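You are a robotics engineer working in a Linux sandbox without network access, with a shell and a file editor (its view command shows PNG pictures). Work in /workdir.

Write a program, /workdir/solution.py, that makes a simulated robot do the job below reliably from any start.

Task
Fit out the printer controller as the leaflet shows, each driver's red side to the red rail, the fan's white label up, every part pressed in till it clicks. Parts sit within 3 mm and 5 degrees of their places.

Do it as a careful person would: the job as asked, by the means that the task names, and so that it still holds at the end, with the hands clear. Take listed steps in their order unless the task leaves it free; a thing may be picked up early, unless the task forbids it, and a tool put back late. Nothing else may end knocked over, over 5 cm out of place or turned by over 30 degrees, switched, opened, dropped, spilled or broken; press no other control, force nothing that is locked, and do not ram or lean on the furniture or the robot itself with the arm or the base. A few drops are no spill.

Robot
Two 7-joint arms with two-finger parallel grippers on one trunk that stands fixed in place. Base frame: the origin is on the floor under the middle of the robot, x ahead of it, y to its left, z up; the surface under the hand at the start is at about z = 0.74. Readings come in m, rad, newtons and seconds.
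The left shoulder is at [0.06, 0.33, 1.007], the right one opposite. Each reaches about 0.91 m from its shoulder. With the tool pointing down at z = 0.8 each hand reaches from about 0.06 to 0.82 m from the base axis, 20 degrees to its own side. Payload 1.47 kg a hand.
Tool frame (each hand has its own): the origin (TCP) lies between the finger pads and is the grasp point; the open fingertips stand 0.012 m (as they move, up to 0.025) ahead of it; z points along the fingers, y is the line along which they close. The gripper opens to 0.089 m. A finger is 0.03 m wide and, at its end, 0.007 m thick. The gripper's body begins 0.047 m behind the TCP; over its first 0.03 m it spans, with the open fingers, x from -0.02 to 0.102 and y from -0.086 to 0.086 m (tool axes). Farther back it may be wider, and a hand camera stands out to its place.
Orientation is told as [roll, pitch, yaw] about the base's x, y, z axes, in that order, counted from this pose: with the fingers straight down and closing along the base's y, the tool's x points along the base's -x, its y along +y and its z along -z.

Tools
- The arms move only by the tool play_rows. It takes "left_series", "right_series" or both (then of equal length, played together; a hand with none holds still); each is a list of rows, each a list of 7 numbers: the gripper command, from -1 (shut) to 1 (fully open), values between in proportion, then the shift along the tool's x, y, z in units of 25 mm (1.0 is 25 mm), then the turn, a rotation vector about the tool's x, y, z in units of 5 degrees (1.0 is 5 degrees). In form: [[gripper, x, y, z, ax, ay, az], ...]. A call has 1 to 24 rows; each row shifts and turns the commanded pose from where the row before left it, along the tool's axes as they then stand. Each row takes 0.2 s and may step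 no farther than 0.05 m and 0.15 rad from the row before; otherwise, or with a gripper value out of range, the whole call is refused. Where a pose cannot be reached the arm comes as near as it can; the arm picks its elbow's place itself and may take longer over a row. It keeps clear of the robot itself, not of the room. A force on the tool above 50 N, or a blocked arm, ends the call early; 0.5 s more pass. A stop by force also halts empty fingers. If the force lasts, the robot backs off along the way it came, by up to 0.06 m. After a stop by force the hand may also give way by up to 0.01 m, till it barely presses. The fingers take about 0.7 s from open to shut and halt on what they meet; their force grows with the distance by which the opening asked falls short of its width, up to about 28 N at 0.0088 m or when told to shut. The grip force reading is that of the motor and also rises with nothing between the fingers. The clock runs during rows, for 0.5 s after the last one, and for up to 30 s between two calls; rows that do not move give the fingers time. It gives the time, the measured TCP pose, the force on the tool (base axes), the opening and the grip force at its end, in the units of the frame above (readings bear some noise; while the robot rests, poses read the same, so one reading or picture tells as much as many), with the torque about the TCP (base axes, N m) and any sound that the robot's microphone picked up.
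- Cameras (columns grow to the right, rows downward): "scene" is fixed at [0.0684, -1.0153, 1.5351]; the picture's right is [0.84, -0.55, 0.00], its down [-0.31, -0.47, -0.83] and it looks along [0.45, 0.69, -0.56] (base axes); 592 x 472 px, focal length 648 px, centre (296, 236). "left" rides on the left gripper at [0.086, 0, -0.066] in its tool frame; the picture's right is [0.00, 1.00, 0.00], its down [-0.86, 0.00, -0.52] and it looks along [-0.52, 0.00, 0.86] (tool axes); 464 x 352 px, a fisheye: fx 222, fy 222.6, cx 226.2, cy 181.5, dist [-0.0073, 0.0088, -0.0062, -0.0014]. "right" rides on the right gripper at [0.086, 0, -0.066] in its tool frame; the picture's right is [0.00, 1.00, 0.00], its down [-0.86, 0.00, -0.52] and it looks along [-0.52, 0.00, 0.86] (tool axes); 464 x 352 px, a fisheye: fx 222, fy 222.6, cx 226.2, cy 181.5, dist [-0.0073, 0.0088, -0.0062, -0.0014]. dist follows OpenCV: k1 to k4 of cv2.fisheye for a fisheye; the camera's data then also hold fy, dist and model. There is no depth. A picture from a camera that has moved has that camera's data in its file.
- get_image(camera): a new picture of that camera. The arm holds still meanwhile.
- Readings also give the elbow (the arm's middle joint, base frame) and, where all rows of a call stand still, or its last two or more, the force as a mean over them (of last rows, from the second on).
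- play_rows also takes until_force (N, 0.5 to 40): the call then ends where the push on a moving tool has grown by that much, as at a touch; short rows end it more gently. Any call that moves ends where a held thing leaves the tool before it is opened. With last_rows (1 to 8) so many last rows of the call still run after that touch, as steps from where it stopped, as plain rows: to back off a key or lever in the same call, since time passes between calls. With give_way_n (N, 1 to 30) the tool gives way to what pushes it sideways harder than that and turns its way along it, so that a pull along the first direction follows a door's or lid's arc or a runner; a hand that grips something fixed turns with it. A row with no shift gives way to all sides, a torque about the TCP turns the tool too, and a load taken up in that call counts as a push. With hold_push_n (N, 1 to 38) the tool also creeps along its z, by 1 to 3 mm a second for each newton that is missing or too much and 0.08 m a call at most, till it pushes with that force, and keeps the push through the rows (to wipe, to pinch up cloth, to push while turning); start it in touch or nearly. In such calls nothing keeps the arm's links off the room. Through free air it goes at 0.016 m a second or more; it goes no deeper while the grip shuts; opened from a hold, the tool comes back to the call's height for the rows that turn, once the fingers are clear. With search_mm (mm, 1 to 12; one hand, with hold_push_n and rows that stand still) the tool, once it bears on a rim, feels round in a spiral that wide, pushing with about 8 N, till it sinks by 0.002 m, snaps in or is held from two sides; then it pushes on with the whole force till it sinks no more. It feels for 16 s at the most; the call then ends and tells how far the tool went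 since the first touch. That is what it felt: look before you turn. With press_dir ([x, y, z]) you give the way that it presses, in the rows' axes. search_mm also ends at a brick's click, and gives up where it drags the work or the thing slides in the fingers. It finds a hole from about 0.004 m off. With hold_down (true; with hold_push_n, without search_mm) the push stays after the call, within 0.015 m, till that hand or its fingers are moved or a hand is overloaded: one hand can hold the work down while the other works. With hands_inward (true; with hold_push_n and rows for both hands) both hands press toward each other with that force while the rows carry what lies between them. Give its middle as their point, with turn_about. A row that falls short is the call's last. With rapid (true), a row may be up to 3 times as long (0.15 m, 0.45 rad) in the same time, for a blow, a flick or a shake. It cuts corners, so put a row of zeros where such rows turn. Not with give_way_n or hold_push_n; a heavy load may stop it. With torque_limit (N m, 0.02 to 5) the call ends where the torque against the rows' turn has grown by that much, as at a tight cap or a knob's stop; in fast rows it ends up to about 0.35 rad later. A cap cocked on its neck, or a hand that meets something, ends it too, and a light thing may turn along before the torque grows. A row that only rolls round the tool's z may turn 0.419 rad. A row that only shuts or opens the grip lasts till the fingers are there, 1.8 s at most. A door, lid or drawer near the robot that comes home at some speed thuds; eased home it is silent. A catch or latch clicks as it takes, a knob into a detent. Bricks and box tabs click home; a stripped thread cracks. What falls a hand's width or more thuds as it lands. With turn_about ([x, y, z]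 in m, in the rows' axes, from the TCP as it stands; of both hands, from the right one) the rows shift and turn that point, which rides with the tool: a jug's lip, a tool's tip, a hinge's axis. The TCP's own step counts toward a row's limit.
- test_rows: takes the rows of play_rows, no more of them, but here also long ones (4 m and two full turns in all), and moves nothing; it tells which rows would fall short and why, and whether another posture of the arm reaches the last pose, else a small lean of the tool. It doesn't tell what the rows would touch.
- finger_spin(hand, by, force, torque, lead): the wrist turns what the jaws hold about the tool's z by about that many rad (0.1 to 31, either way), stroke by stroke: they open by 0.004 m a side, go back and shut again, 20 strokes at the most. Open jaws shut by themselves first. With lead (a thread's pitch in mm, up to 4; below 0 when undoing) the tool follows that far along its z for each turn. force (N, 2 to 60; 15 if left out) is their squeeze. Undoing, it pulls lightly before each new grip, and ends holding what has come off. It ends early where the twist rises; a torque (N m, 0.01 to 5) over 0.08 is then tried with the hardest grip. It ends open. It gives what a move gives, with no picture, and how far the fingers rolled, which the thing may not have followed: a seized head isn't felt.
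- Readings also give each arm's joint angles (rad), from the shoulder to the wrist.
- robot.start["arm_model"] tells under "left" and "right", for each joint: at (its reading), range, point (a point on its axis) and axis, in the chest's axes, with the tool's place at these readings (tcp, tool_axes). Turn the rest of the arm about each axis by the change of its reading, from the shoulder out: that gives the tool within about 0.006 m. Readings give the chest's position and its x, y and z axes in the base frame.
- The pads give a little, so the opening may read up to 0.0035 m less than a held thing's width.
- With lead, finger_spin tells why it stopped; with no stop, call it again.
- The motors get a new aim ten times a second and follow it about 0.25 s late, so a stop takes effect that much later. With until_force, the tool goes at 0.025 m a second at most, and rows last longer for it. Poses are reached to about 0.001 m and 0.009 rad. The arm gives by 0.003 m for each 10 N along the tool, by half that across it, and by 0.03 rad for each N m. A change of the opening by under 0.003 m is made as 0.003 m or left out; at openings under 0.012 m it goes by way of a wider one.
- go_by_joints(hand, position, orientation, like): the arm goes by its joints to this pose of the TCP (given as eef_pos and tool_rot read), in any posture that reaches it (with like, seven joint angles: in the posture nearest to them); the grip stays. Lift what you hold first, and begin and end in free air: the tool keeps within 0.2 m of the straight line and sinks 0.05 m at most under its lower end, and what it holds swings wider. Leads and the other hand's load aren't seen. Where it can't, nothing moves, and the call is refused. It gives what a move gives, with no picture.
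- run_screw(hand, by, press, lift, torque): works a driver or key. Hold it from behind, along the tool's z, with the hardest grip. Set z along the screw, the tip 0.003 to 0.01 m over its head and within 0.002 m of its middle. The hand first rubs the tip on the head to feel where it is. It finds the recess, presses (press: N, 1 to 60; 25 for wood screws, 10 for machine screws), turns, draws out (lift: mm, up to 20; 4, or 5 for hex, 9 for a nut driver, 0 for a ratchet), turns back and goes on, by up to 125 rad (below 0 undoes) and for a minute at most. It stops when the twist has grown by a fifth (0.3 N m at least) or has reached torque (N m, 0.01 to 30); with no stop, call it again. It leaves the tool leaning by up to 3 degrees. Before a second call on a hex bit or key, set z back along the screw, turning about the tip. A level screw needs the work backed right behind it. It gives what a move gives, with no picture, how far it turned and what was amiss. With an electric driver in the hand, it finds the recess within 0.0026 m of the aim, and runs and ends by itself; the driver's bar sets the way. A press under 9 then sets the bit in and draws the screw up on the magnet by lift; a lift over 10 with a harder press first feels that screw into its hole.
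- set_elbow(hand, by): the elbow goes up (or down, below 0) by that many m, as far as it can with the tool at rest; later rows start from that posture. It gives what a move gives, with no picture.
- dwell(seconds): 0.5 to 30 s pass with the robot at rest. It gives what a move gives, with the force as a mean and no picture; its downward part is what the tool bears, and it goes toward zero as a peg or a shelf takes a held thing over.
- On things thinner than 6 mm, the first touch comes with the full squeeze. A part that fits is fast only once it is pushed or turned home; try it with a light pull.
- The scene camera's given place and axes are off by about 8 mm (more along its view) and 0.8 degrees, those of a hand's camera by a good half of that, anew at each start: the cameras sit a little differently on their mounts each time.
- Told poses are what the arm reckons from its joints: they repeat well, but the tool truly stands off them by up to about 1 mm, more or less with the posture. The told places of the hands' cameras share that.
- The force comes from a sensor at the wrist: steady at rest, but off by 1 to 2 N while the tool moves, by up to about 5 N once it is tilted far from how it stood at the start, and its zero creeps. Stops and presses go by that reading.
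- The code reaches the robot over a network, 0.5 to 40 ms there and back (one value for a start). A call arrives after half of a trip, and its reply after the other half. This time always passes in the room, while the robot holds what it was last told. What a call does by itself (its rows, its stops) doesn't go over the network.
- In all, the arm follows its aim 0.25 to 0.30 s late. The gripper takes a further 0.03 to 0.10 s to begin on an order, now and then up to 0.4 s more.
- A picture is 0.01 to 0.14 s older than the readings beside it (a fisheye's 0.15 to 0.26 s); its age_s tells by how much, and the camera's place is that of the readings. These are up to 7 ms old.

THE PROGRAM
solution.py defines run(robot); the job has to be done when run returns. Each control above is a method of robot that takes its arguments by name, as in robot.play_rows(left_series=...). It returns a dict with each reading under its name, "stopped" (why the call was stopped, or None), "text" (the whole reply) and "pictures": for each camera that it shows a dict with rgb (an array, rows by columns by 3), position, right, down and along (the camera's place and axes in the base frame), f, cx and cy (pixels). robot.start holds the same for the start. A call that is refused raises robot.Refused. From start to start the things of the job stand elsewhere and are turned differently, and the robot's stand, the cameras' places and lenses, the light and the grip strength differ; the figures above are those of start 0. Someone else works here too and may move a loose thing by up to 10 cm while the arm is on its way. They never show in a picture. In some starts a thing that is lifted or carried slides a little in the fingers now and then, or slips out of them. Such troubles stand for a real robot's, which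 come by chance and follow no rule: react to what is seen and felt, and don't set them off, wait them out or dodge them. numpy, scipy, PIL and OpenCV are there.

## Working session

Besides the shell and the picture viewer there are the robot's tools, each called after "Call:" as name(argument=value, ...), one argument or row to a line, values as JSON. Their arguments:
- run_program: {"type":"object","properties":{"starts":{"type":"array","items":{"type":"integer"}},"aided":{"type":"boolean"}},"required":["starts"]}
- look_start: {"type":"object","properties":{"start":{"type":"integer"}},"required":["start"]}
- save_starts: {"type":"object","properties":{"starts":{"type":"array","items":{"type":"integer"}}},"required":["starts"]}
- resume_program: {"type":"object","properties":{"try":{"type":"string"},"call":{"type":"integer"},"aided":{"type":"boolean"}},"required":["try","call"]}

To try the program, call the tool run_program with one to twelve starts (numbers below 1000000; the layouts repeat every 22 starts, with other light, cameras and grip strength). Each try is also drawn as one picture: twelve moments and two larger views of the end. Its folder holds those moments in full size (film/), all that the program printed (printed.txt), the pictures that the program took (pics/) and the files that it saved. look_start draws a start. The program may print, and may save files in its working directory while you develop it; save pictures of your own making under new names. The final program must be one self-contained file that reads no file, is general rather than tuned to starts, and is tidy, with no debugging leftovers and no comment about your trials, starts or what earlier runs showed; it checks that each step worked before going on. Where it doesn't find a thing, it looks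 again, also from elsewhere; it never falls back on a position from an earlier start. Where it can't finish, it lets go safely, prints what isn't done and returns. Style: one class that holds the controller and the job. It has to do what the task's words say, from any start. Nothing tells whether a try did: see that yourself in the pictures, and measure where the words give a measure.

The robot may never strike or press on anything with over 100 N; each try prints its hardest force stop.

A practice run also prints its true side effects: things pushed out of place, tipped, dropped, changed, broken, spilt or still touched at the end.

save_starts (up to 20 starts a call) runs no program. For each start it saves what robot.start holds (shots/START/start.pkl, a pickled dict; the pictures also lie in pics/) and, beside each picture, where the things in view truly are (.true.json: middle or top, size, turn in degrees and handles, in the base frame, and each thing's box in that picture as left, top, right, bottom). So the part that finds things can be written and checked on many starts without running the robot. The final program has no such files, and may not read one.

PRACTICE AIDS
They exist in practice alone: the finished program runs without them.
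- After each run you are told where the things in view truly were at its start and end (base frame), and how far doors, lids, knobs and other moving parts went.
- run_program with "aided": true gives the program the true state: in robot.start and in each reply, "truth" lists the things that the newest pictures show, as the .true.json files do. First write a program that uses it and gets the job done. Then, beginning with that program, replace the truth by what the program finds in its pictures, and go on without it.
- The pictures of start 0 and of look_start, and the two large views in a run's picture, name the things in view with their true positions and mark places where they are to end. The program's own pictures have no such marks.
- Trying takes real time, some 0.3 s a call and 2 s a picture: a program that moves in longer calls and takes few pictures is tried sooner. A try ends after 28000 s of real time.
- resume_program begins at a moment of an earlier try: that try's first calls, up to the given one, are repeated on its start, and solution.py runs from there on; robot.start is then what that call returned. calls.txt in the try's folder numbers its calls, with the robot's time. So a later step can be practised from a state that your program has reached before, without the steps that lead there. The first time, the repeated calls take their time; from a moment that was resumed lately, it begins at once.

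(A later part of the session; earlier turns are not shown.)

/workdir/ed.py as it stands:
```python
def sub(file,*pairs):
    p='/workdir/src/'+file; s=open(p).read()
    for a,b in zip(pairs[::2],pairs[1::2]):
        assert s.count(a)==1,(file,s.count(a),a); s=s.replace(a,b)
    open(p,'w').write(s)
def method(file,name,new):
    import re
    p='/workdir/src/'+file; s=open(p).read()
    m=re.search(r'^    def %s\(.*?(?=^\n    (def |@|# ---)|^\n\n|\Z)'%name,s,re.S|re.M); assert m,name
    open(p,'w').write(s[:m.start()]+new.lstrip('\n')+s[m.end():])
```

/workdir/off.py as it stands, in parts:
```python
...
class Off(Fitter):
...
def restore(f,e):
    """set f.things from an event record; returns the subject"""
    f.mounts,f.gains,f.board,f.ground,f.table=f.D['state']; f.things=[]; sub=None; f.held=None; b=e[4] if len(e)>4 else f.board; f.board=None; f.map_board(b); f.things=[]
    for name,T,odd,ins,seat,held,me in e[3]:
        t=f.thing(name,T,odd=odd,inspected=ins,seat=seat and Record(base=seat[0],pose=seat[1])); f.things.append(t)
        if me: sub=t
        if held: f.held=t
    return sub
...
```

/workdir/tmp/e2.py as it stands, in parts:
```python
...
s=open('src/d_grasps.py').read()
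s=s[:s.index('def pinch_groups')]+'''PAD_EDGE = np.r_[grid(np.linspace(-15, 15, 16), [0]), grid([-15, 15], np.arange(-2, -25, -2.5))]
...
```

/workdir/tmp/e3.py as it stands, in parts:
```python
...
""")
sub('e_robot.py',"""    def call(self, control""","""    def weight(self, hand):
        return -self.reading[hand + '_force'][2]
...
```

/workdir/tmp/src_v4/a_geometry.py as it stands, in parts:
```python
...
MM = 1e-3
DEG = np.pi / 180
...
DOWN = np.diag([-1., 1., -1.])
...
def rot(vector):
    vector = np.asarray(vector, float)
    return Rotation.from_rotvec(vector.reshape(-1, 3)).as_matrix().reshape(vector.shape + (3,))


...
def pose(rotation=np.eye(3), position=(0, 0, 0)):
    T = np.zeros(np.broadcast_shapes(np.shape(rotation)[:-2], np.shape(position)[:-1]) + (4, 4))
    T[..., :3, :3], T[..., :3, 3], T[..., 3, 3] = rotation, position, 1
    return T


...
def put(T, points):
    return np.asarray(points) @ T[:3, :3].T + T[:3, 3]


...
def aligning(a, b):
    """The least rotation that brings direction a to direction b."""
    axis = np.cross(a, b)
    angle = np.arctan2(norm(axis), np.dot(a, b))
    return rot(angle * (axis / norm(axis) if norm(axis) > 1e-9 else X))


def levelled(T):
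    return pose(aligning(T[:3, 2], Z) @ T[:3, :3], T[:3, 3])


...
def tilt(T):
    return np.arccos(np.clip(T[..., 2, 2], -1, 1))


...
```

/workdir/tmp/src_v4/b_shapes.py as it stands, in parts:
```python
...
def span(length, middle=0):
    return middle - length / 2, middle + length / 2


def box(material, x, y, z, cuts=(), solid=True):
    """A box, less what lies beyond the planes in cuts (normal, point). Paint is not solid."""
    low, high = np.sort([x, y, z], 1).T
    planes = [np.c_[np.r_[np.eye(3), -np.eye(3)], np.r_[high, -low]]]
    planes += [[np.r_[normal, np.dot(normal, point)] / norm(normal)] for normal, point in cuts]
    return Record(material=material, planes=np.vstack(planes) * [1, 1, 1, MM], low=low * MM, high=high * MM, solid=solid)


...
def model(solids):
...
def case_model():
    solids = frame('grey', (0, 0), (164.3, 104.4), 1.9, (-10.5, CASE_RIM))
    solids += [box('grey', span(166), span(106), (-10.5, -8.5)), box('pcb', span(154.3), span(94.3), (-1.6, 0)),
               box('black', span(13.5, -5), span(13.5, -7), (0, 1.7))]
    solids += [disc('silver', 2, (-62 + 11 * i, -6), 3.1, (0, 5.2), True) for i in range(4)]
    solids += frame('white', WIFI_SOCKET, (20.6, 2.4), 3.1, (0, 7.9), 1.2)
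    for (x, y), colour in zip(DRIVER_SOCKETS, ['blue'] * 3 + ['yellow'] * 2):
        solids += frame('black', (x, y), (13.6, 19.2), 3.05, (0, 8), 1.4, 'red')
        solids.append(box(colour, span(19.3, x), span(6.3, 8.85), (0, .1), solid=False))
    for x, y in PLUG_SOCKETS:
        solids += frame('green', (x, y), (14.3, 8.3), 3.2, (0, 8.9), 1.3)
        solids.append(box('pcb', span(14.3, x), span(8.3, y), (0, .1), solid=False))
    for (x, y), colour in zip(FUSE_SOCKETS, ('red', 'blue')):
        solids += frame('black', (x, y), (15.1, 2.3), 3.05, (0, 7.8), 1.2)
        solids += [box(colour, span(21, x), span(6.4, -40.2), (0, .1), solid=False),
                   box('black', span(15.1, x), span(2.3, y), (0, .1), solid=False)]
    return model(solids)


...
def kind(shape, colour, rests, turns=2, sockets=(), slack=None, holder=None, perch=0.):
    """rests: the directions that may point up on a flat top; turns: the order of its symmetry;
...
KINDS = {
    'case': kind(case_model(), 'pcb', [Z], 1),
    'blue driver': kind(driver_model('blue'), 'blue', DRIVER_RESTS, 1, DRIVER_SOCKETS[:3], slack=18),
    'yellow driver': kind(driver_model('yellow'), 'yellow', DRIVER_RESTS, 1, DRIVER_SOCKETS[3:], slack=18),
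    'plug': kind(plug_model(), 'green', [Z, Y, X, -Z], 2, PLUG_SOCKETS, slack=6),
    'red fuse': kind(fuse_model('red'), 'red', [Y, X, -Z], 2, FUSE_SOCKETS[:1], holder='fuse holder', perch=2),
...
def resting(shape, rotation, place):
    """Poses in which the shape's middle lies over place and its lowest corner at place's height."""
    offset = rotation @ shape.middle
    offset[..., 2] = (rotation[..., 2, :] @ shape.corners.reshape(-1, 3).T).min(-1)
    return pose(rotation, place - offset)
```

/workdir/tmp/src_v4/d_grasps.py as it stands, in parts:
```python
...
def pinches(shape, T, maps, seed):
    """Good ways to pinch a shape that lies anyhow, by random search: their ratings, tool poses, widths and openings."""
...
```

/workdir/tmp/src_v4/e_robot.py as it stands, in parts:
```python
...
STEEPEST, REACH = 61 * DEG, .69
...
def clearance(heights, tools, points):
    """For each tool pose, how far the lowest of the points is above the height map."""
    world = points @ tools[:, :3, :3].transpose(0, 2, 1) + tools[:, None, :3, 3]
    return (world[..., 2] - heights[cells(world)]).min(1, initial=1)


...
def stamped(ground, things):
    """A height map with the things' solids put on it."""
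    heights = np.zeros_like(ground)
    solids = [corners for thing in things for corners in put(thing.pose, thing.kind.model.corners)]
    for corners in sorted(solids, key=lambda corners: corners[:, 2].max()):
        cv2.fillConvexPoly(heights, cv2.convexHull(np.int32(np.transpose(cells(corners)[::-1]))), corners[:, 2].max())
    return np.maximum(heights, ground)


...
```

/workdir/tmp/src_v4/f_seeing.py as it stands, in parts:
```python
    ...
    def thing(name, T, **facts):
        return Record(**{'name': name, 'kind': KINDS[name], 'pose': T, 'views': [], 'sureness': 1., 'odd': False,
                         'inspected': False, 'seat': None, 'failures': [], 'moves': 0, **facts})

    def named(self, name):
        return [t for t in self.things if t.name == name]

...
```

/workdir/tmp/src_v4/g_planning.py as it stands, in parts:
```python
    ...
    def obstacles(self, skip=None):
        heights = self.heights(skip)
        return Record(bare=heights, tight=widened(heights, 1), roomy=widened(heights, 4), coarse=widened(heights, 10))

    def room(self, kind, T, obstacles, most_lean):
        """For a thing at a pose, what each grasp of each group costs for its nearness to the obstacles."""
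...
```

```bash
cd /workdir; . ./env.sh; python - <<'EOF'
from ed import *
sub('b_shapes.py',"box('black', span(13.5, -5), span(13.5, -7), (0, 1.7))]","box('black', span(13.5, -5), span(13.5, -7), (0, 1.7), solid=False)]")
EOF
cat > tmp/tsw.py <<'EOF'
from off import *
f=Off('runs/021_start236/log.pkl'); e=[e for e in f.D['ev'] if e[0]=='plan' and e[2]>=163][0]; t=restore(f,e); c=f.named('case')[0]; o=f.obstacles(t)
for name in sys.argv[1:]:
  K=KINDS[name]
  for yaw in (0,90,30):
    print(name,yaw)
    for y in (0,-4,-8):
        row=[]
        for x in (-10,8,14,20,26):
            T=c.pose@resting(K.model,rot(yaw*DEG*Z)@aligning(Y,Z),np.array([x,y,0])*MM)
            if clearance(o.bare,T[None],K.skin)[0]<-.001: row.append('   --      '); continue
            r=pinches(K.model,T,(o.bare,o.tight),0); i=r[0].argmax(); a=Rotation.from_matrix(c.pose[:3,:3].T@r[1][i][:3,:3]@DOWN).as_euler('ZYX')/DEG
            row.append('%4.1f %s(%d,%d)'%(r[0][i],'G' if f.room(K,T,o,STEEPEST) else '.',a[0]%180,abs(a[1])))
        print('  y%3d'%y,*['%-16s'%k for k in row],flush=True)
EOF
./two.sh tmp/tsw.py "blue fuse" "wifi module"
```

```text
blue fuse 0
  y  0    --               --               --               --            -1.4 .(71,37)   
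  y -4    --               --               --             0.2 .(90,0)     -0.6 .(72,32)   
  y -8    --               --               --             0.1 .(89,0)     -0.5 .(77,30)   
blue fuse 90
  y  0    --               --               --            -0.4 .(89,0)     -2.8 .(3,2)     
  y -4    --               --               --            -2.8 .(3,2)      -0.3 .(70,32)   
  y -8    --               --             1.5 .(88,17)    -0.4 .(89,0)     -0.6 .(76,24)   
blue fuse 30
  y  0    --               --               --            -2.3 .(108,27)      --           
  y -4    --               --               --            -2.3 .(108,33)      --           
  y -8    --               --               --            -2.5 .(95,14)    -0.4 .(89,30)   
wifi module 0
  y  0    --               --               --               --               --           
  y -4    --               --               --            -2.9 .(81,28)       --           
  y -8    --               --               --            -1.3 .(77,20)       --           
wifi module 90
  y  0    --               --               --               --               --           
  y -4    --               --            -1.8 .(86,22)    -2.9 .(174,5)       --           
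  y -8    --               --            -1.3 .(89,15)    -2.8 .(83,31)       --           
wifi module 30
  y  0    --               --               --               --               --           
  y -4    --               --               --               --               --           
  y -8    --               --               --               --               --           
```

```bash
cd /workdir; . ./env.sh; python - <<'EOF'
from ed import *
sub('e_robot.py',"""    solids = [corners for thing in things for corners in put(thing.pose, thing.kind.model.corners)]
""","""    poses = [levelled(t.pose) if tilt(t.pose) < 2 * DEG else t.pose for t in things]
    solids = [corners for t, T in zip(things, poses) for corners in put(T, t.kind.model.corners)]
""")
EOF
sed -i 's/c=f.named(.case.)\[0\]; o=/c=f.named("case")[0]; print(tilt(c.pose)\/DEG); f.place(c,levelled(c.pose)); o=/' tmp/tsw.py; ./two.sh tmp/tsw.py "blue fuse" "wifi module"
```

```text
0.7100240386714433
blue fuse 0
  y  0 -0.9 .(89,51)     2.5 .(90,20)     2.5 .(89,20)    -0.8 .(90,20)    -2.1 .(78,34)   
  y -4 -1.9 .(90,22)     2.6 .(90,19)     3.0 G(90,20)     1.3 .(89,0)     -0.2 .(71,31)   
  y -8 -2.8 .(179,0)     2.9 G(90,19)     2.7 G(90,19)    -0.1 .(73,31)    -0.3 .(72,31)   
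blue fuse 90
  y  0 -1.7 .(89,24)     2.2 .(90,19)     2.4 .(90,19)     0.5 .(89,0)     -1.9 .(70,29)   
  y -4 -0.7 .(90,27)     1.5 .(89,17)     1.8 .(89,17)    -0.8 .(77,24)    -0.2 .(73,31)   
  y -8 -1.5 .(90,24)     1.4 .(89,16)     1.5 .(86,0)     -0.3 .(68,23)     0.1 .(78,30)   
blue fuse 30
  y  0    --             1.8 .(85,55)     1.8 .(89,56)    -2.1 .(108,31)      --           
  y -4 -2.2 .(92,20)     2.5 .(90,20)     1.9 .(90,19)    -2.2 .(107,34)      --           
  y -8    --               --             2.2 .(89,20)    -0.7 .(69,24)    -0.2 .(82,29)   
0.7100240386714433
wifi module 0
  y  0    --               --               --               --               --           
  y -4 -0.2 .(90,19)     1.9 .(89,20)     2.3 .(90,19)    -2.8 .(81,32)       --           
  y -8    --               --               --            -1.7 .(77,16)       --           
wifi module 90
  y  0    --               --               --               --               --           
  y -4 -2.8 .(92,16)     0.7 .(90,18)    -1.9 .(87,25)    -2.9 .(174,4)       --           
  y -8    --               --            -0.7 .(90,19)    -2.3 .(82,26)       --           
wifi module 30
  y  0    --               --               --               --               --           
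  y -4    --               --               --               --               --           
  y -8    --               --               --               --               --           
```

```bash
cd /workdir; ls; wc -l src/*.py; cat build.sh
```

```text
__pycache__
ba.py
base.py
boards.py
build.sh
core.py
dims.py
drill.py
ed.py
env.sh
exp1.py
exp2.py
exp3.py
exp4.py
exp5.py
exp6.py
exp7.py
exp8.py
kin.py
lay.py
lib.py
lib2.py
m5.py
mk.sh
mock.py
mont.py
off.py
pal.py
pics
rep.py
runs
shapes.py
sheet.py
shots
show.py
solution.py
src
start0
t1.py
t2.py
t3.py
t4.py
t5.py
t6.py
t7.py
t8.py
t9.py
tc.py
tdry.py
tg.py
ti.py
ti2.py
ti3.py
ti4.py
tmp
tp.py
tpi.py
tpl.py
ts.py
two.sh
up.py
vis.py
   149 src/a_geometry.py
   200 src/b_shapes.py
   190 src/c_vision.py
    91 src/d_grasps.py
    33 src/dev_drop.py
    41 src/dev_gather.py
    58 src/dev_tail.py
   167 src/e_robot.py
   449 src/f_seeing.py
   181 src/g_planning.py
   340 src/h_handling.py
  1899 total
#!/bin/bash
# build.sh [dev|drop]
cat src/[a-z]_*.py > solution.py; [ -n "$1" ] && cat src/dev_tail.py >> solution.py; [ "$1" = drop ] && cat src/dev_drop.py >> solution.py; python -m py_compile solution.py && wc -l solution.py
```

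```bash
cd /workdir; cat src/f_seeing.py
```

```text
    # ------------------------------------------------------------ taking pictures

    def snap(self, hand):
        picture = self.robot.get_image(camera=hand)['pictures'][hand]
        return Record(hand=hand, lens=self.lenses[hand], image=picture['rgb'] * np.float32(self.gains[hand] / 255),
                      tool=self.tool(hand), fingers=finger_model(self.width(hand)))

    def camera(self, view):
        return view.tool @ self.mounts[view.hand]

    def overview(self, shift=0.):
        """Pictures of the whole work top from above."""
        views = []
        for hand, side in SIDE.items():
            self.take_up(hand)
            for x, y, opening in ((.5, .28, 55), (.73, .28, 70), (.73, .09, 25), (.5, .09, 89)):
                above = pose(rot(np.pi * Z) @ rot(18 * DEG * Y) @ DOWN, [x - .06, side * y - .05, TABLE + .21])
                if self.travel(hand, shifted(above, shift * (Y - X))):
                    self.grip(hand, opening)
                    views.append(self.snap(hand))
        return views

    def look(self, point, distance, earlier=(), thing=None):
        """A list with a close picture of a point or a thing there, from another side than the earlier ones, if there is a way."""
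        heights, airspace, options = widened(self.heights(thing), 3), self.airspace(), []
        angles = grid(np.arange(0, 360, 20), (-15, 0, 15, 30, 45), (-20, 0, 20)) * DEG
        turns = rot(angles[:, :1] * Z) @ rot(angles[:, 1:2] * Y) @ rot(angles[:, 2:] * X) @ DOWN
        for hand, far in itertools.product(SIDE, (0, .03, .07)):
            mount, opening = self.mounts[hand], round(self.width(hand))
            tools = pose(turns, point - turns @ put(mount, np.multiply([0, -.12, .993], distance + far)))
            sight = (tools @ mount)[:, :3, 3] - point
            sight /= norm(sight)[:, None]
            line = point + sight[:, None] * np.arange(.008, .1, .004)[:, None]
            hidden = line[..., 2] < heights[cells(line)]
            free = ~hidden[:, 7:].any(1)
            free &= clearance(airspace, tools, np.vstack(hand_outline(opening, opening))) > .007
            if not free.any():
                continue
            joints, cost = postures(self.arms[hand], tools[free])
            cost += .12 * norm(joints - self.joints(hand)) + 15 * far + .3 * (hand in self.parked)
            cost += 3 * (np.arccos(sight[free, 2]) - 25 * DEG) ** 2 + .5 * hidden[free].sum(1)
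            for view in earlier:
                other = self.camera(view)[:3, 3] - point
                cost += 3 * np.maximum(0, 45 * DEG - np.arccos(np.clip(sight[free] @ other / norm(other), -1, 1)))
            options += [(cost[i], hand, tools[free][i]) for i in np.argsort(cost)[:2] if np.isfinite(cost[i])]
        for _, hand, tool in sorted(options, key=lambda option: option[0])[:5]:
            self.take_up(hand)
            if self.travel(hand, tool):
                return [self.anchored(self.snap(hand), point, thing)]
        return []

    def anchored(self, view, point, thing):
        """A view of a point in the case, with the hand's pose put right so that the case shows where it is known to be."""
        for case in self.named('case'):
            if not (thing and thing.kind.large) and norm(point - self.middle(case)) < .11:
                known = case.pose
                self.track(case, view)
                view.tool = known @ inv(case.pose) @ view.tool
                self.place(case, known)
        return view

    def calibrate(self, hand, views):
        """Finds the camera's true place from the fingers in its pictures, and its colour cast from the table."""
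        lens, start = self.lenses[hand], inv(self.mounts[hand])
        shifts, contrast = grid(*[np.arange(-12, 13, 2) * MM] * 3), 0
        for view in views:
            near = render(lens, [(view.fingers, start)], np.r_[0, 0, lens.size])[1]
            rim = np.where(cv2.erode(near, np.ones((9, 9))) > 0, 0, cv2.dilate(near, np.ones((9, 9))))
            v, u = np.nonzero(rim[:np.nonzero(near)[0].min() + 50])
            v, u = v[::7], u[::7]
            pixels = project(lens, lens.rays[1][:, v, u].T / rim[v, u, None] + shifts[:, None])
            pixels = np.clip(pixels + .5, 0, lens.size - 1).astype(int)
            sign = near[v, u] > 0
            contrast -= np.log(view.image.mean(2) + .1)[pixels[..., 1], pixels[..., 0]] @ (sign - sign.mean())
        start = shifted(start, shifts[contrast.argmax()])
        sights = [(view, np.eye(4), view.fingers, []) for view in views]
        self.mounts[hand] = inv(align(sights, start, start, (5, 5, 5, .26, .26, .26), (3, 2, 2, 1.5, 1, 1, .7, .7, .7)))
        colours = np.vstack([blur(view.image, 2)[40:200:2, 90:370:2].reshape(-1, 3) for view in views])
        colours = colours[(colours.min(1) > .55 * colours.max(1)) & (colours.min(1) > .15)]
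        greenest = colours[np.argsort(colours[:, 0] / colours[:, 1])[:int(.4 * len(colours))]]
        self.gains[hand] = np.float32(PALETTE['table'] / np.median(greenest, 0))
        for view in views:
            view.image *= self.gains[hand]

    # ------------------------------------------------------------ finding things

    def items(self, view, things):
        """The fingers and the things, as the view's camera has them."""
        to_camera = inv(self.camera(view))
        return [(view.fingers, inv(self.mounts[view.hand]))] + [(t.kind.model, to_camera @ t.pose) for t in things]

    def evidence(self, view, known, point=None):
        """For each material and pixel, how much likelier it is than what is known to be there."""
        lens, camera, items = view.lens, self.camera(view), self.items(view, known)
        codes = colour_codes(view.image)
        likelihood = self.likelihood[:, codes]
        faces, near = render(lens, items, np.r_[0, 0, lens.size])
        expected = np.concatenate([[MATERIAL['table']]] + [shape.materials for shape, _ in items])[faces]
        usual = likelihood[[MATERIAL['table'], MATERIAL['wood']]].max(0)
        usual = np.maximum(usual, 0)
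        for material in np.unique(expected):
            usual = np.where(widened(np.uint8(expected == material), 2), np.maximum(usual, likelihood[material]), usual)
        size = int(.011 * lens.focal[0] / (camera[2, 3] - TABLE))
        yellow, orange = likelihood[[MATERIAL['yellow'], MATERIAL['orange']]]
        cloth = narrowed(np.uint8(blur(np.float32(yellow > np.maximum(usual, orange)), 1.5) > .5), size)
        usual = np.where(widened(cloth, size + 3), np.maximum(usual, yellow), usual)
        distance = 0 if point is None else norm(point - camera[:3, 3])
        hidden = (faces > 0) & (faces <= len(view.fingers.planes)) | (near * (distance - .02) > 1)
        rays = lens.rays[1]
        clear = (widened(np.uint8(hidden), 1) == 0) & (rays[2] > .53) & (rays[1] < .4)
        clear[[0, -1]] = clear[:, [0, -1]] = False
        least = -2 * np.where(faces > 0, np.clip(view.image.max(2) / .3, .4, 1) ** 2, 1)
        evidence = np.array([np.int8(np.clip(layer - usual, least, 3) * UNIT) * clear for layer in likelihood])
        return Record(lens=lens, to_camera=inv(camera), clear=clear, codes=codes, evidence=evidence, distance=distance,
                      depth=1 / (near + .01) + .004)

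    @staticmethod
    def seen_at(sight, points):
        """The pixels of points on the work top, and how well each is seen there."""
        local = put(sight.to_camera, points)
        pixels = np.clip(project(sight.lens, local) + .5, 0, sight.lens.size - 1).astype(int)
        steep = np.maximum(-local @ sight.to_camera[:3, 2] / norm(local), 0)
        v, u = pixels[..., 1], pixels[..., 0]
        return v, u, sight.clear[v, u] * (steep > .45) * steep ** 2 / norm(local) ** 2

    def mosaic(self, sights, layers):
        """The layers of several pictures, laid over the tiles of the work top."""
        total, weights = 0, 1e-6
        for sight, layer in zip(sights, layers):
            v, u, weight = self.seen_at(sight, TILES)
            total, weights = total + weight * layer[v, u], weights + weight
        return np.float32(total / weights)

    def on_board(self, points, margin=0.):
        return (abs(put(inv(self.board), points)[..., :2]) < BOARD[:2] / 2 + margin).all(-1)

    def find_board(self, sights):
        wooden = np.tanh(self.likelihood[MATERIAL['wood']] - self.likelihood[MATERIAL['table']])
        wood = blur(self.mosaic(sights, [wooden[sight.codes] for sight in sights]), 1)
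        best, reach = np.array([.65, 0, -np.pi / 2]), np.array([.3, .4, np.pi / 2])
        along = np.linspace(-.95, .95, 30)[:, None]
        edge = np.vstack([s * k + along * k[::-1] for k in np.eye(2) for s in (-1, 1)])
        outward = np.where(abs(edge) == 1, edge, 0)
        for count, depth in ((31, .025), (13, .012), (11, .006), (11, .003), (9, .003)):
            options = best + reach * grid(*[np.linspace(-1, 1, count)] * 3)
            contrast = 0
            for sign, piece in itertools.product((-1, 1), np.split(np.arange(len(edge)), 12)):
                points = (edge * BOARD[:2] / 2 + sign * depth * outward)[piece] @ [1, 1j] * np.exp(1j * options[:, 2:])
                i, j = ((np.stack([points.real, points.imag], -1) + options[:, None, :2] - TILES[0, 0, :2]) / (TILE * MM)).T
                contrast -= sign * cv2.remap(wood, np.float32(j), np.float32(i), cv2.INTER_LINEAR).sum(0)
            best, reach = options[contrast.argmax()], reach * 4 / count
        return pose(rot(best[2] * Z), [*best[:2], TABLE + BOARD[2]])

    def map_board(self, board):
        """Notes the board and its holders. If it has moved, the loose parts are forgotten."""
        corners = np.array([[1, 1, 0], [1, -1, 0], [-1, -1, 0], [-1, 1, 0]]) * BOARD / 2
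        moved = self.board is None or norm(put(board, corners) - put(self.board, corners)).max() > .005
        self.things = [t for t in self.things if t.seat or t.name == 'case' or t.name in PARTS and not moved]
        self.things += [self.thing(name, board @ pose(position=[x * MM, y * MM, 0])) for name in HOLDERS for x, y in HOLDERS[name]]
        self.board, self.floor[:] = board, TABLE
        cv2.fillConvexPoly(self.floor, np.transpose(cells(put(board, corners))[::-1]), TABLE + BOARD[2])

    def map_ground(self, sights):
        """Heights of the table and the board, and of whatever else is large: low beside the board, a slope behind it."""
        free = self.on_board(TILES, .01) | (stamped(np.zeros(MAP_SIZE, np.float32), self.things)[cells(TILES)] > 0)
        table = self.likelihood[MATERIAL['table']] > self.likelihood[[MATERIAL['wood'], MATERIAL['white']]].max(0, initial=1)
        for sight in sights:
            v, u, weight = self.seen_at(sight, TILES)
            free |= (blur(np.float32(table[sight.codes]), 1)[v, u] > .8) & (weight > 0)
        large = widened(narrowed(np.uint8(~free), 6), 6) > 0
        depth = put(inv(self.board), TILES)[..., 1]
        behind = large & (depth > BOARD[1] / 2)
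        heights = np.where(behind, np.minimum(.01 + 2.1 * TILE * MM * np.cumsum(behind, 0), .28), .06 * large * (depth > -.2))
        self.table = ~large
        self.ground = np.maximum(self.floor, np.float32(TABLE + np.kron(heights, np.ones((TILE, TILE)))))

    @staticmethod
    def thing(name, T, **facts):
        return Record(**{'name': name, 'kind': KINDS[name], 'pose': T, 'views': [], 'sureness': 1., 'odd': False,
                         'inspected': False, 'seat': None, 'failures': [], 'moves': 0, **facts})

    def named(self, name):
        return [t for t in self.things if t.name == name]

    def others(self, *things):
        return [t for t in self.things if all(t is not other for other in things)]

    def middle(self, thing):
        return put(thing.pose, thing.kind.model.middle)

    def heights(self, skip=None):
        return stamped(self.ground, self.others(skip, self.held))

    def airspace(self):
        """The heights to keep above on the way, with room for things that haven't been seen."""
        return np.maximum(widened(self.heights(), 10), TABLE + (.04 if self.named('lid') else .06))

    def place(self, thing, T):
        """Records a thing's pose, and that of all that is seated or lies in it."""
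        for part in self.others(thing, self.held):
            if part.seat and part.seat.base == thing.name:
                self.place(part, T @ part.seat.pose)
            elif thing.name == 'case' and not part.seat and part.name in PARTS and self.in_case(part):
                change = T @ inv(thing.pose)
                part.pose, part.views = change @ part.pose, [Record(**{**vars(v), 'tool': change @ v.tool}) for v in part.views]
        thing.pose = T

    def refine(self, thing, views, spread, axes=np.eye(3), **options):
        middle = self.middle(thing)
        near = [t for t in self.others(thing) if norm(self.middle(t) - middle) < .03 + norm(t.kind.model.size + thing.kind.model.size) / 2]
        sights = [(view, inv(self.camera(view)), thing.kind.model, self.items(view, near)) for view in views]
        return align(sights, thing.pose, pose(axes, middle), spread, **options)

    def best_fit(self, thing, view, starts, spread, axes=np.eye(3)):
        """Refines a thing's pose from several starts and keeps what explains the view best; in doubt, the first."""
        area, fits = window(view.lens, put(inv(self.camera(view)) @ starts[0], thing.kind.hull), 10), []
        for thing.pose in starts:
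            thing.pose = self.refine(thing, [view], spread, axes)
            rest = len(starts) > 1 and misfit(view, self.items(view, self.others(thing) + [thing]), area, True)
            fits.append((rest * (1.03 if fits else 1), thing.pose))
        return min(fits, key=lambda fit: fit[0])[1]

    def clarity(self, thing, view):
        """The share of the detail round a thing's place in a view that the thing explains."""
        area = window(view.lens, put(inv(self.camera(view)) @ thing.pose, thing.kind.model.points), 2)
        if min(area[2:] - area[:2]) < 6:
            return 0.
        without, along = (misfit(view, self.items(view, self.others(thing) + extra), area, True) for extra in ([], [thing]))
        return 1 - along / without

    def candidates(self, name, point, sights, radius, tumbled, guess, floors):
        """The best place within radius of a point for each turn of a thing: at rest, as guessed, or also tumbled anyhow.
        It lies as low as one of two height maps allows, or between the two."""
        kind, steps, spot = KINDS[name], np.linspace(-radius, radius, 13), point * [1, 1, 0]
        yaws = [np.arange(0, 360 / kind.turns ** abs(up[2]), 5 if kind.large else 12) * DEG for up in kind.rests]
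        turns = [(turn, False) for up, yaw in zip(kind.rests, yaws) for turn in rot(np.outer(yaw, Z)) @ aligning(up, Z)]
        if tumbled and name == 'lid':
            turns += [(turn @ rot(angle * DEG * axis), False) for turn, _ in turns[::2] for axis in (X, Y) for angle in (-24, -12, 12, 24)]
        elif tumbled and not kind.large:
            turns += [(turn, True) for turn in Rotation.random(1600 // kind.turns, random_state=0).as_matrix()]
        nudges, options = grid(*[np.linspace(-.003, .003, 7)] * 2, [0]), []
        for turn, odd in turns:
            T, offsets = resting(kind.model, turn, spot), grid(*[steps[2:-2] if odd else steps] * 2, [0])
            skin = put(T, kind.skin) - spot
            high, low = (-gaps(heights, spot + offsets, skin[np.argsort(skin[:, 2])[:len(skin) // 2:2]]) for heights in floors)
            count = 3 if odd else 1 + int(np.ceil(abs(high - low).max() / .01 - .1))
            levels = np.linspace(low, np.maximum(high, low + .006 * odd), count)
            for group in levels[:, None] if kind.large else [levels]:
                options.append((raised(T, group.mean()), np.vstack(offsets + (group - group.mean())[..., None] * Z), odd))
        for holder in self.named(kind.holder):
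            if norm(holder.pose[:2, 3] - point[:2]) < radius + .01:
                headlong = resting(kind.model, holder.pose[:3, :3] @ DOWN, holder.pose[:3, 3] + .008 * Z)
                options += [(raised(holder.pose, kind.perch), nudges, False), (headlong, nudges, False)]
        for case, socket, height in itertools.product(self.named('case'), kind.sockets, (.5, 3, 6)):
            inserted = case.pose @ pose(position=np.array([*socket, height]) * MM)
            if name not in ('lid', 'fan') and norm((inserted[:3, 3] - point)[:2]) < radius:
                options += [(T, np.zeros((1, 3)), False) for T in inserted @ turned([0, np.pi])]
        if guess and guess.name == name:
            options.append((guess.pose, nudges, guess.odd))
        for T, offsets, odd in options:
            scores = match(sights, kind.model, T, offsets)[0]
            yield self.thing(name, shifted(T, offsets[scores.argmax()]), score=scores.max(), odd=odd)

    def identify(self, names, point, views, radius, closely=False, guess=None):
        """The thing of one of these names that the views show near a point, or None."""
        sights = [self.evidence(view, self.things, point) for view in views]
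        weights = np.array([self.seen_at(sight, point)[2] for sight in sights])
        best = [i for i in np.argsort(-weights)[:3 + closely] if weights[i] > 0]
        if not best:
            return None
        views, sights = [views[i] for i in best], [sights[i] for i in best]
        floor = stamped(self.floor, [t for t in self.things if t.seat or t.kind.large or t.name in HOLDERS])
        floors = floor, narrowed(floor, 18 if KINDS[names[0]].large else 3)
        for reach, tumbled in ((2.5 * radius, False), (radius, True)) if closely else ((radius, False),):
            found = [t for name in names for t in self.candidates(name, point, sights, reach, tumbled, guess, floors)]
            found.sort(key=lambda t: -t.score)
            point = self.middle(found[0])
        finalists = []
        for t in found:
            rivals = [other for other in finalists if other.odd == t.odd]
            if t.score > .5 * found[0].score and len(rivals) < 5 and not any(self.alike(t, other, 25 * DEG) for other in rivals):
                finalists.append(t)
        around = point + grid(*[(-1, 1)] * 3) * (.012 + norm(found[0].kind.model.size) / 3)
        areas = [window(view.lens, put(inv(self.camera(view)), around), 2) for view in views]
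        inner, outer = narrowed(floor, 1), widened(floor, 3)
        for t in finalists:
            if t.kind.large:
                t.pose = self.refine(t, views, FREE, blurs=(6, 6, 4, 4, 3))
            t.pose = self.refine(t, views, FREE if t.odd or t.kind.large else RESTING)
            (t.score,), area = match(sights, t.kind.model, t.pose, np.zeros((1, 3)), 3000)
            t.sureness, t.views = t.score / area, views
            misfits = [misfit(view, self.items(view, self.things + [t]), area) for view, area in zip(views, areas)]
            skin = put(t.pose, t.kind.skin)
            sunk, afloat = np.mean(skin[:, 2] < inner[cells(skin)] - .002), (skin[:, 2] - outer[cells(skin)]).min() > .003
            t.merit = t.score * (1 - .1 * t.odd - sunk - .1 * afloat) - .25 * np.mean(misfits)
            t.clarity = max(self.clarity(t, view) for view in views) if closely and not t.kind.large else .3
        self.note('finalists', finalists)
        finalists = sorted((t for t in finalists if t.clarity > (.11 if t.sureness > .3 else .2)), key=lambda t: -t.merit)
        at_rest = [t for t in finalists if not t.odd and self.alike(t, finalists[0], 12 * DEG, .003)]
        return next(iter(at_rest + finalists), None)

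    def alike(self, a, b, angle, distance=1.):
        symmetric = turned(np.arange(a.kind.turns) * 2 * np.pi / a.kind.turns)
        return (a.name == b.name and norm(self.middle(a) - self.middle(b)) < distance
                and norm(rotvec(inv(b.pose) @ a.pose @ symmetric)).min() < angle)

    def in_case(self, thing):
        return any(t is not thing and (abs(put(inv(t.pose), self.middle(thing))[:2]) < t.kind.model.size[:2] / 2).all()
                   for t in self.named('case'))

    def covered(self, thing):
        return thing.name == 'case' and any(self.in_case(lid) for lid in self.named('lid') if lid is not self.held)

    def inspect(self, thing):
        """Takes close pictures of a thing from two sides, in doubt from four, and notes what they show.
        Forgets the thing if it isn't there."""
        point, views = self.middle(thing), []
        distance, radius = (.21, .02) if thing.kind.large else (.135, .009)
        for _ in range(2):
            for _ in range(2):
                views += self.look(point, distance, views, thing)
            self.things = self.others(thing)
            found = self.identify(same_colour(thing.name), point, views, radius, True, thing)
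            self.things.append(thing)
            self.note('inspect', thing, found)
            if found:
                self.update(thing, found)
                point = self.middle(thing)
            if not (self.in_case(thing) or found and found.odd):
                break
        if not found:
            self.things, self.unsettled = self.others(thing), True
        return found is not None

    def update(self, thing, found):
        thing.name, thing.kind, thing.odd, thing.inspected = found.name, found.kind, found.odd, True
        thing.views, thing.sureness, thing.score, thing.clarity = found.views, found.sureness, found.score, found.clarity
        self.place(thing, found.pose)
        thing.odd |= thing.name == 'lid' and not thing.seat and self.in_case(thing)

    def shown(self, thing, view, nudges):
        """The nudge at which a view shows a thing best, how sure that is, and the area (mm2) of it in view."""
        sight = self.evidence(view, self.others(thing), self.middle(thing))
        scores, area = match([sight], thing.kind.model, thing.pose, nudges, 1000)
        return nudges[scores.argmax()], scores.max() / area, area

    def track(self, thing, view):
        """Brings a thing's pose up to date with a new view; false if it isn't where it was."""
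        nudge, sureness, area = self.shown(thing, view, grid(*[np.linspace(-.004, .004, 9)] * 2, [0]))
        before, large = thing.pose, thing.kind.large
        if area < .15 * thing.kind.model.size[:2].prod() / MM ** 2 or self.covered(thing):
            return True
        if norm(nudge) > .002:
            thing.pose = self.best_fit(thing, view, [before, shifted(before, nudge)], (4, 4, .2, .2, .2, 10))
        if large or norm(self.middle(thing) - put(before, thing.kind.model.middle)) > .002:
            thing.views = []
        thing.views = thing.views[-2:] + [view]
        if len(thing.views) > 1:
            thing.pose = self.refine(thing, thing.views, FREE if thing.odd else RESTING)
        thing.pose = self.refine(thing, [view], (4, 4, 2, 1, 1, 4) if large else (3, 3, .2, .2, .2, 10))
        present = sureness > np.clip(.4 * thing.sureness, .3, .5) or self.clarity(thing, view) > .12
        self.note('track' if present else 'track lost', thing, before, sureness, area, view)
        after, thing.pose = thing.pose, before
        self.place(thing, after if present else before)
        return present

    def missing(self, names):
        return sum(max(1, len(KINDS[name].sockets)) - len(self.named(name)) for name in names)

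    def search(self, name, views, closely=False):
        """Adds to the known things those of this kind's colour that are missing and that the views show."""
        kind, names = KINDS[name], same_colour(name)
        count = self.missing(names)
        if count <= 0:
            return
        size = kind.model.size[:2].min()
        sights = [self.evidence(view, self.things) for view in views]
        likeliest = self.likelihood[kind.colour] > self.likelihood.max(0) - 1
        layers = [np.maximum(sight.evidence[kind.colour], 0) * likeliest[sight.codes] / UNIT for sight in sights]
        heat = blur(self.mosaic(sights, layers), max(size, .02) / 3 / (TILE * MM))
        heat *= (put(inv(self.board), TILES)[..., 1] < BOARD[1] / 2 + .04) & self.on_board(TILES, .35 if closely else .2)
        if not kind.large:
            heat *= narrowed(np.uint8(self.table), 2)
        for holder in self.named(kind.holder):
            heat[norm(TILES - holder.pose[:3, 3]) < .003] += .3 * (name == 'wifi module')
        found = []
        for _ in range(count + 2):
            point = TILES.reshape(-1, 3)[heat.argmax()]
            if heat.max() < (.04 if closely else .15) or closely and sum(t.clarity > .25 for t in found) == count:
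                break
            heat[norm(TILES - point) < max(.018, .8 * size)] = 0
            if closely:
                thing = self.thing(name, resting(kind.model, np.eye(3), point - .005 * Z), odd=True)
            else:
                thing = self.identify(names, point, views, max(.012, .3 * size))
            if thing and (not closely or self.inspect(thing)):
                found.append(thing)
                self.things = self.others(thing) + [thing]
                self.place(thing, thing.pose)
        self.things = self.others(*sorted(found, key=lambda t: -t.score * t.clarity)[count:])

    def survey(self, shift=0.):
        """Finds the board, the free table and the things that are missing. The first survey calibrates the cameras."""
        views = self.overview(shift)
        for hand in SIDE if self.board is None else ():
            self.calibrate(hand, [view for view in views if view.hand == hand])
        sights = [self.evidence(view, []) for view in views]
        self.map_board(self.find_board(sights))
        self.search('case', views)
        self.search('lid', views)
        self.map_ground(sights)
        for name in PARTS:
            self.search(name, views)
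        for case in self.named('case') if self.missing(PARTS) and shift else ():
            for x in (-.05, 0, .05):
                views += self.look(put(case.pose, x * X), .13)
        for name in ['case'] + PARTS:
            self.search(name, views, True)
        self.map_ground(sights)
        self.unsettled = False
        self.note('survey')

    def find(self, name):
        """A loose thing of this name, freshly inspected. Surveys the top anew, from ever other places, if any is missing."""
        shifts = [0, .04, -.04]
        while True:
            loose = [t for t in self.named(name) if t.kind.large or not t.seat]
            if shifts and (self.unsettled or self.missing([name]) > 0):
                doubtful = [t for t in self.things if t.name in same_colour(name) and not t.seat]
                self.things = self.others(*doubtful * (self.missing([name]) > self.missing(same_colour(name))))
                self.survey(shifts.pop(0))
            elif not loose:
                return None
            else:
                thing = min(loose, key=lambda t: (len(t.failures) // 4, not t.moves, not self.in_case(t), not t.inspected, -self.elbow_room(t)))
                thing.inspected &= not self.covered(thing)
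                if thing.inspected or self.covered(thing):
                    return thing
                self.inspect(thing)

    def distance(self, thing, other):
        return norm(put(other.pose, other.kind.hull) - self.middle(thing)).min()

    def elbow_room(self, thing):
        return min(self.distance(thing, other) for other in self.others(thing))

    def note(self, *words):
        pass
```

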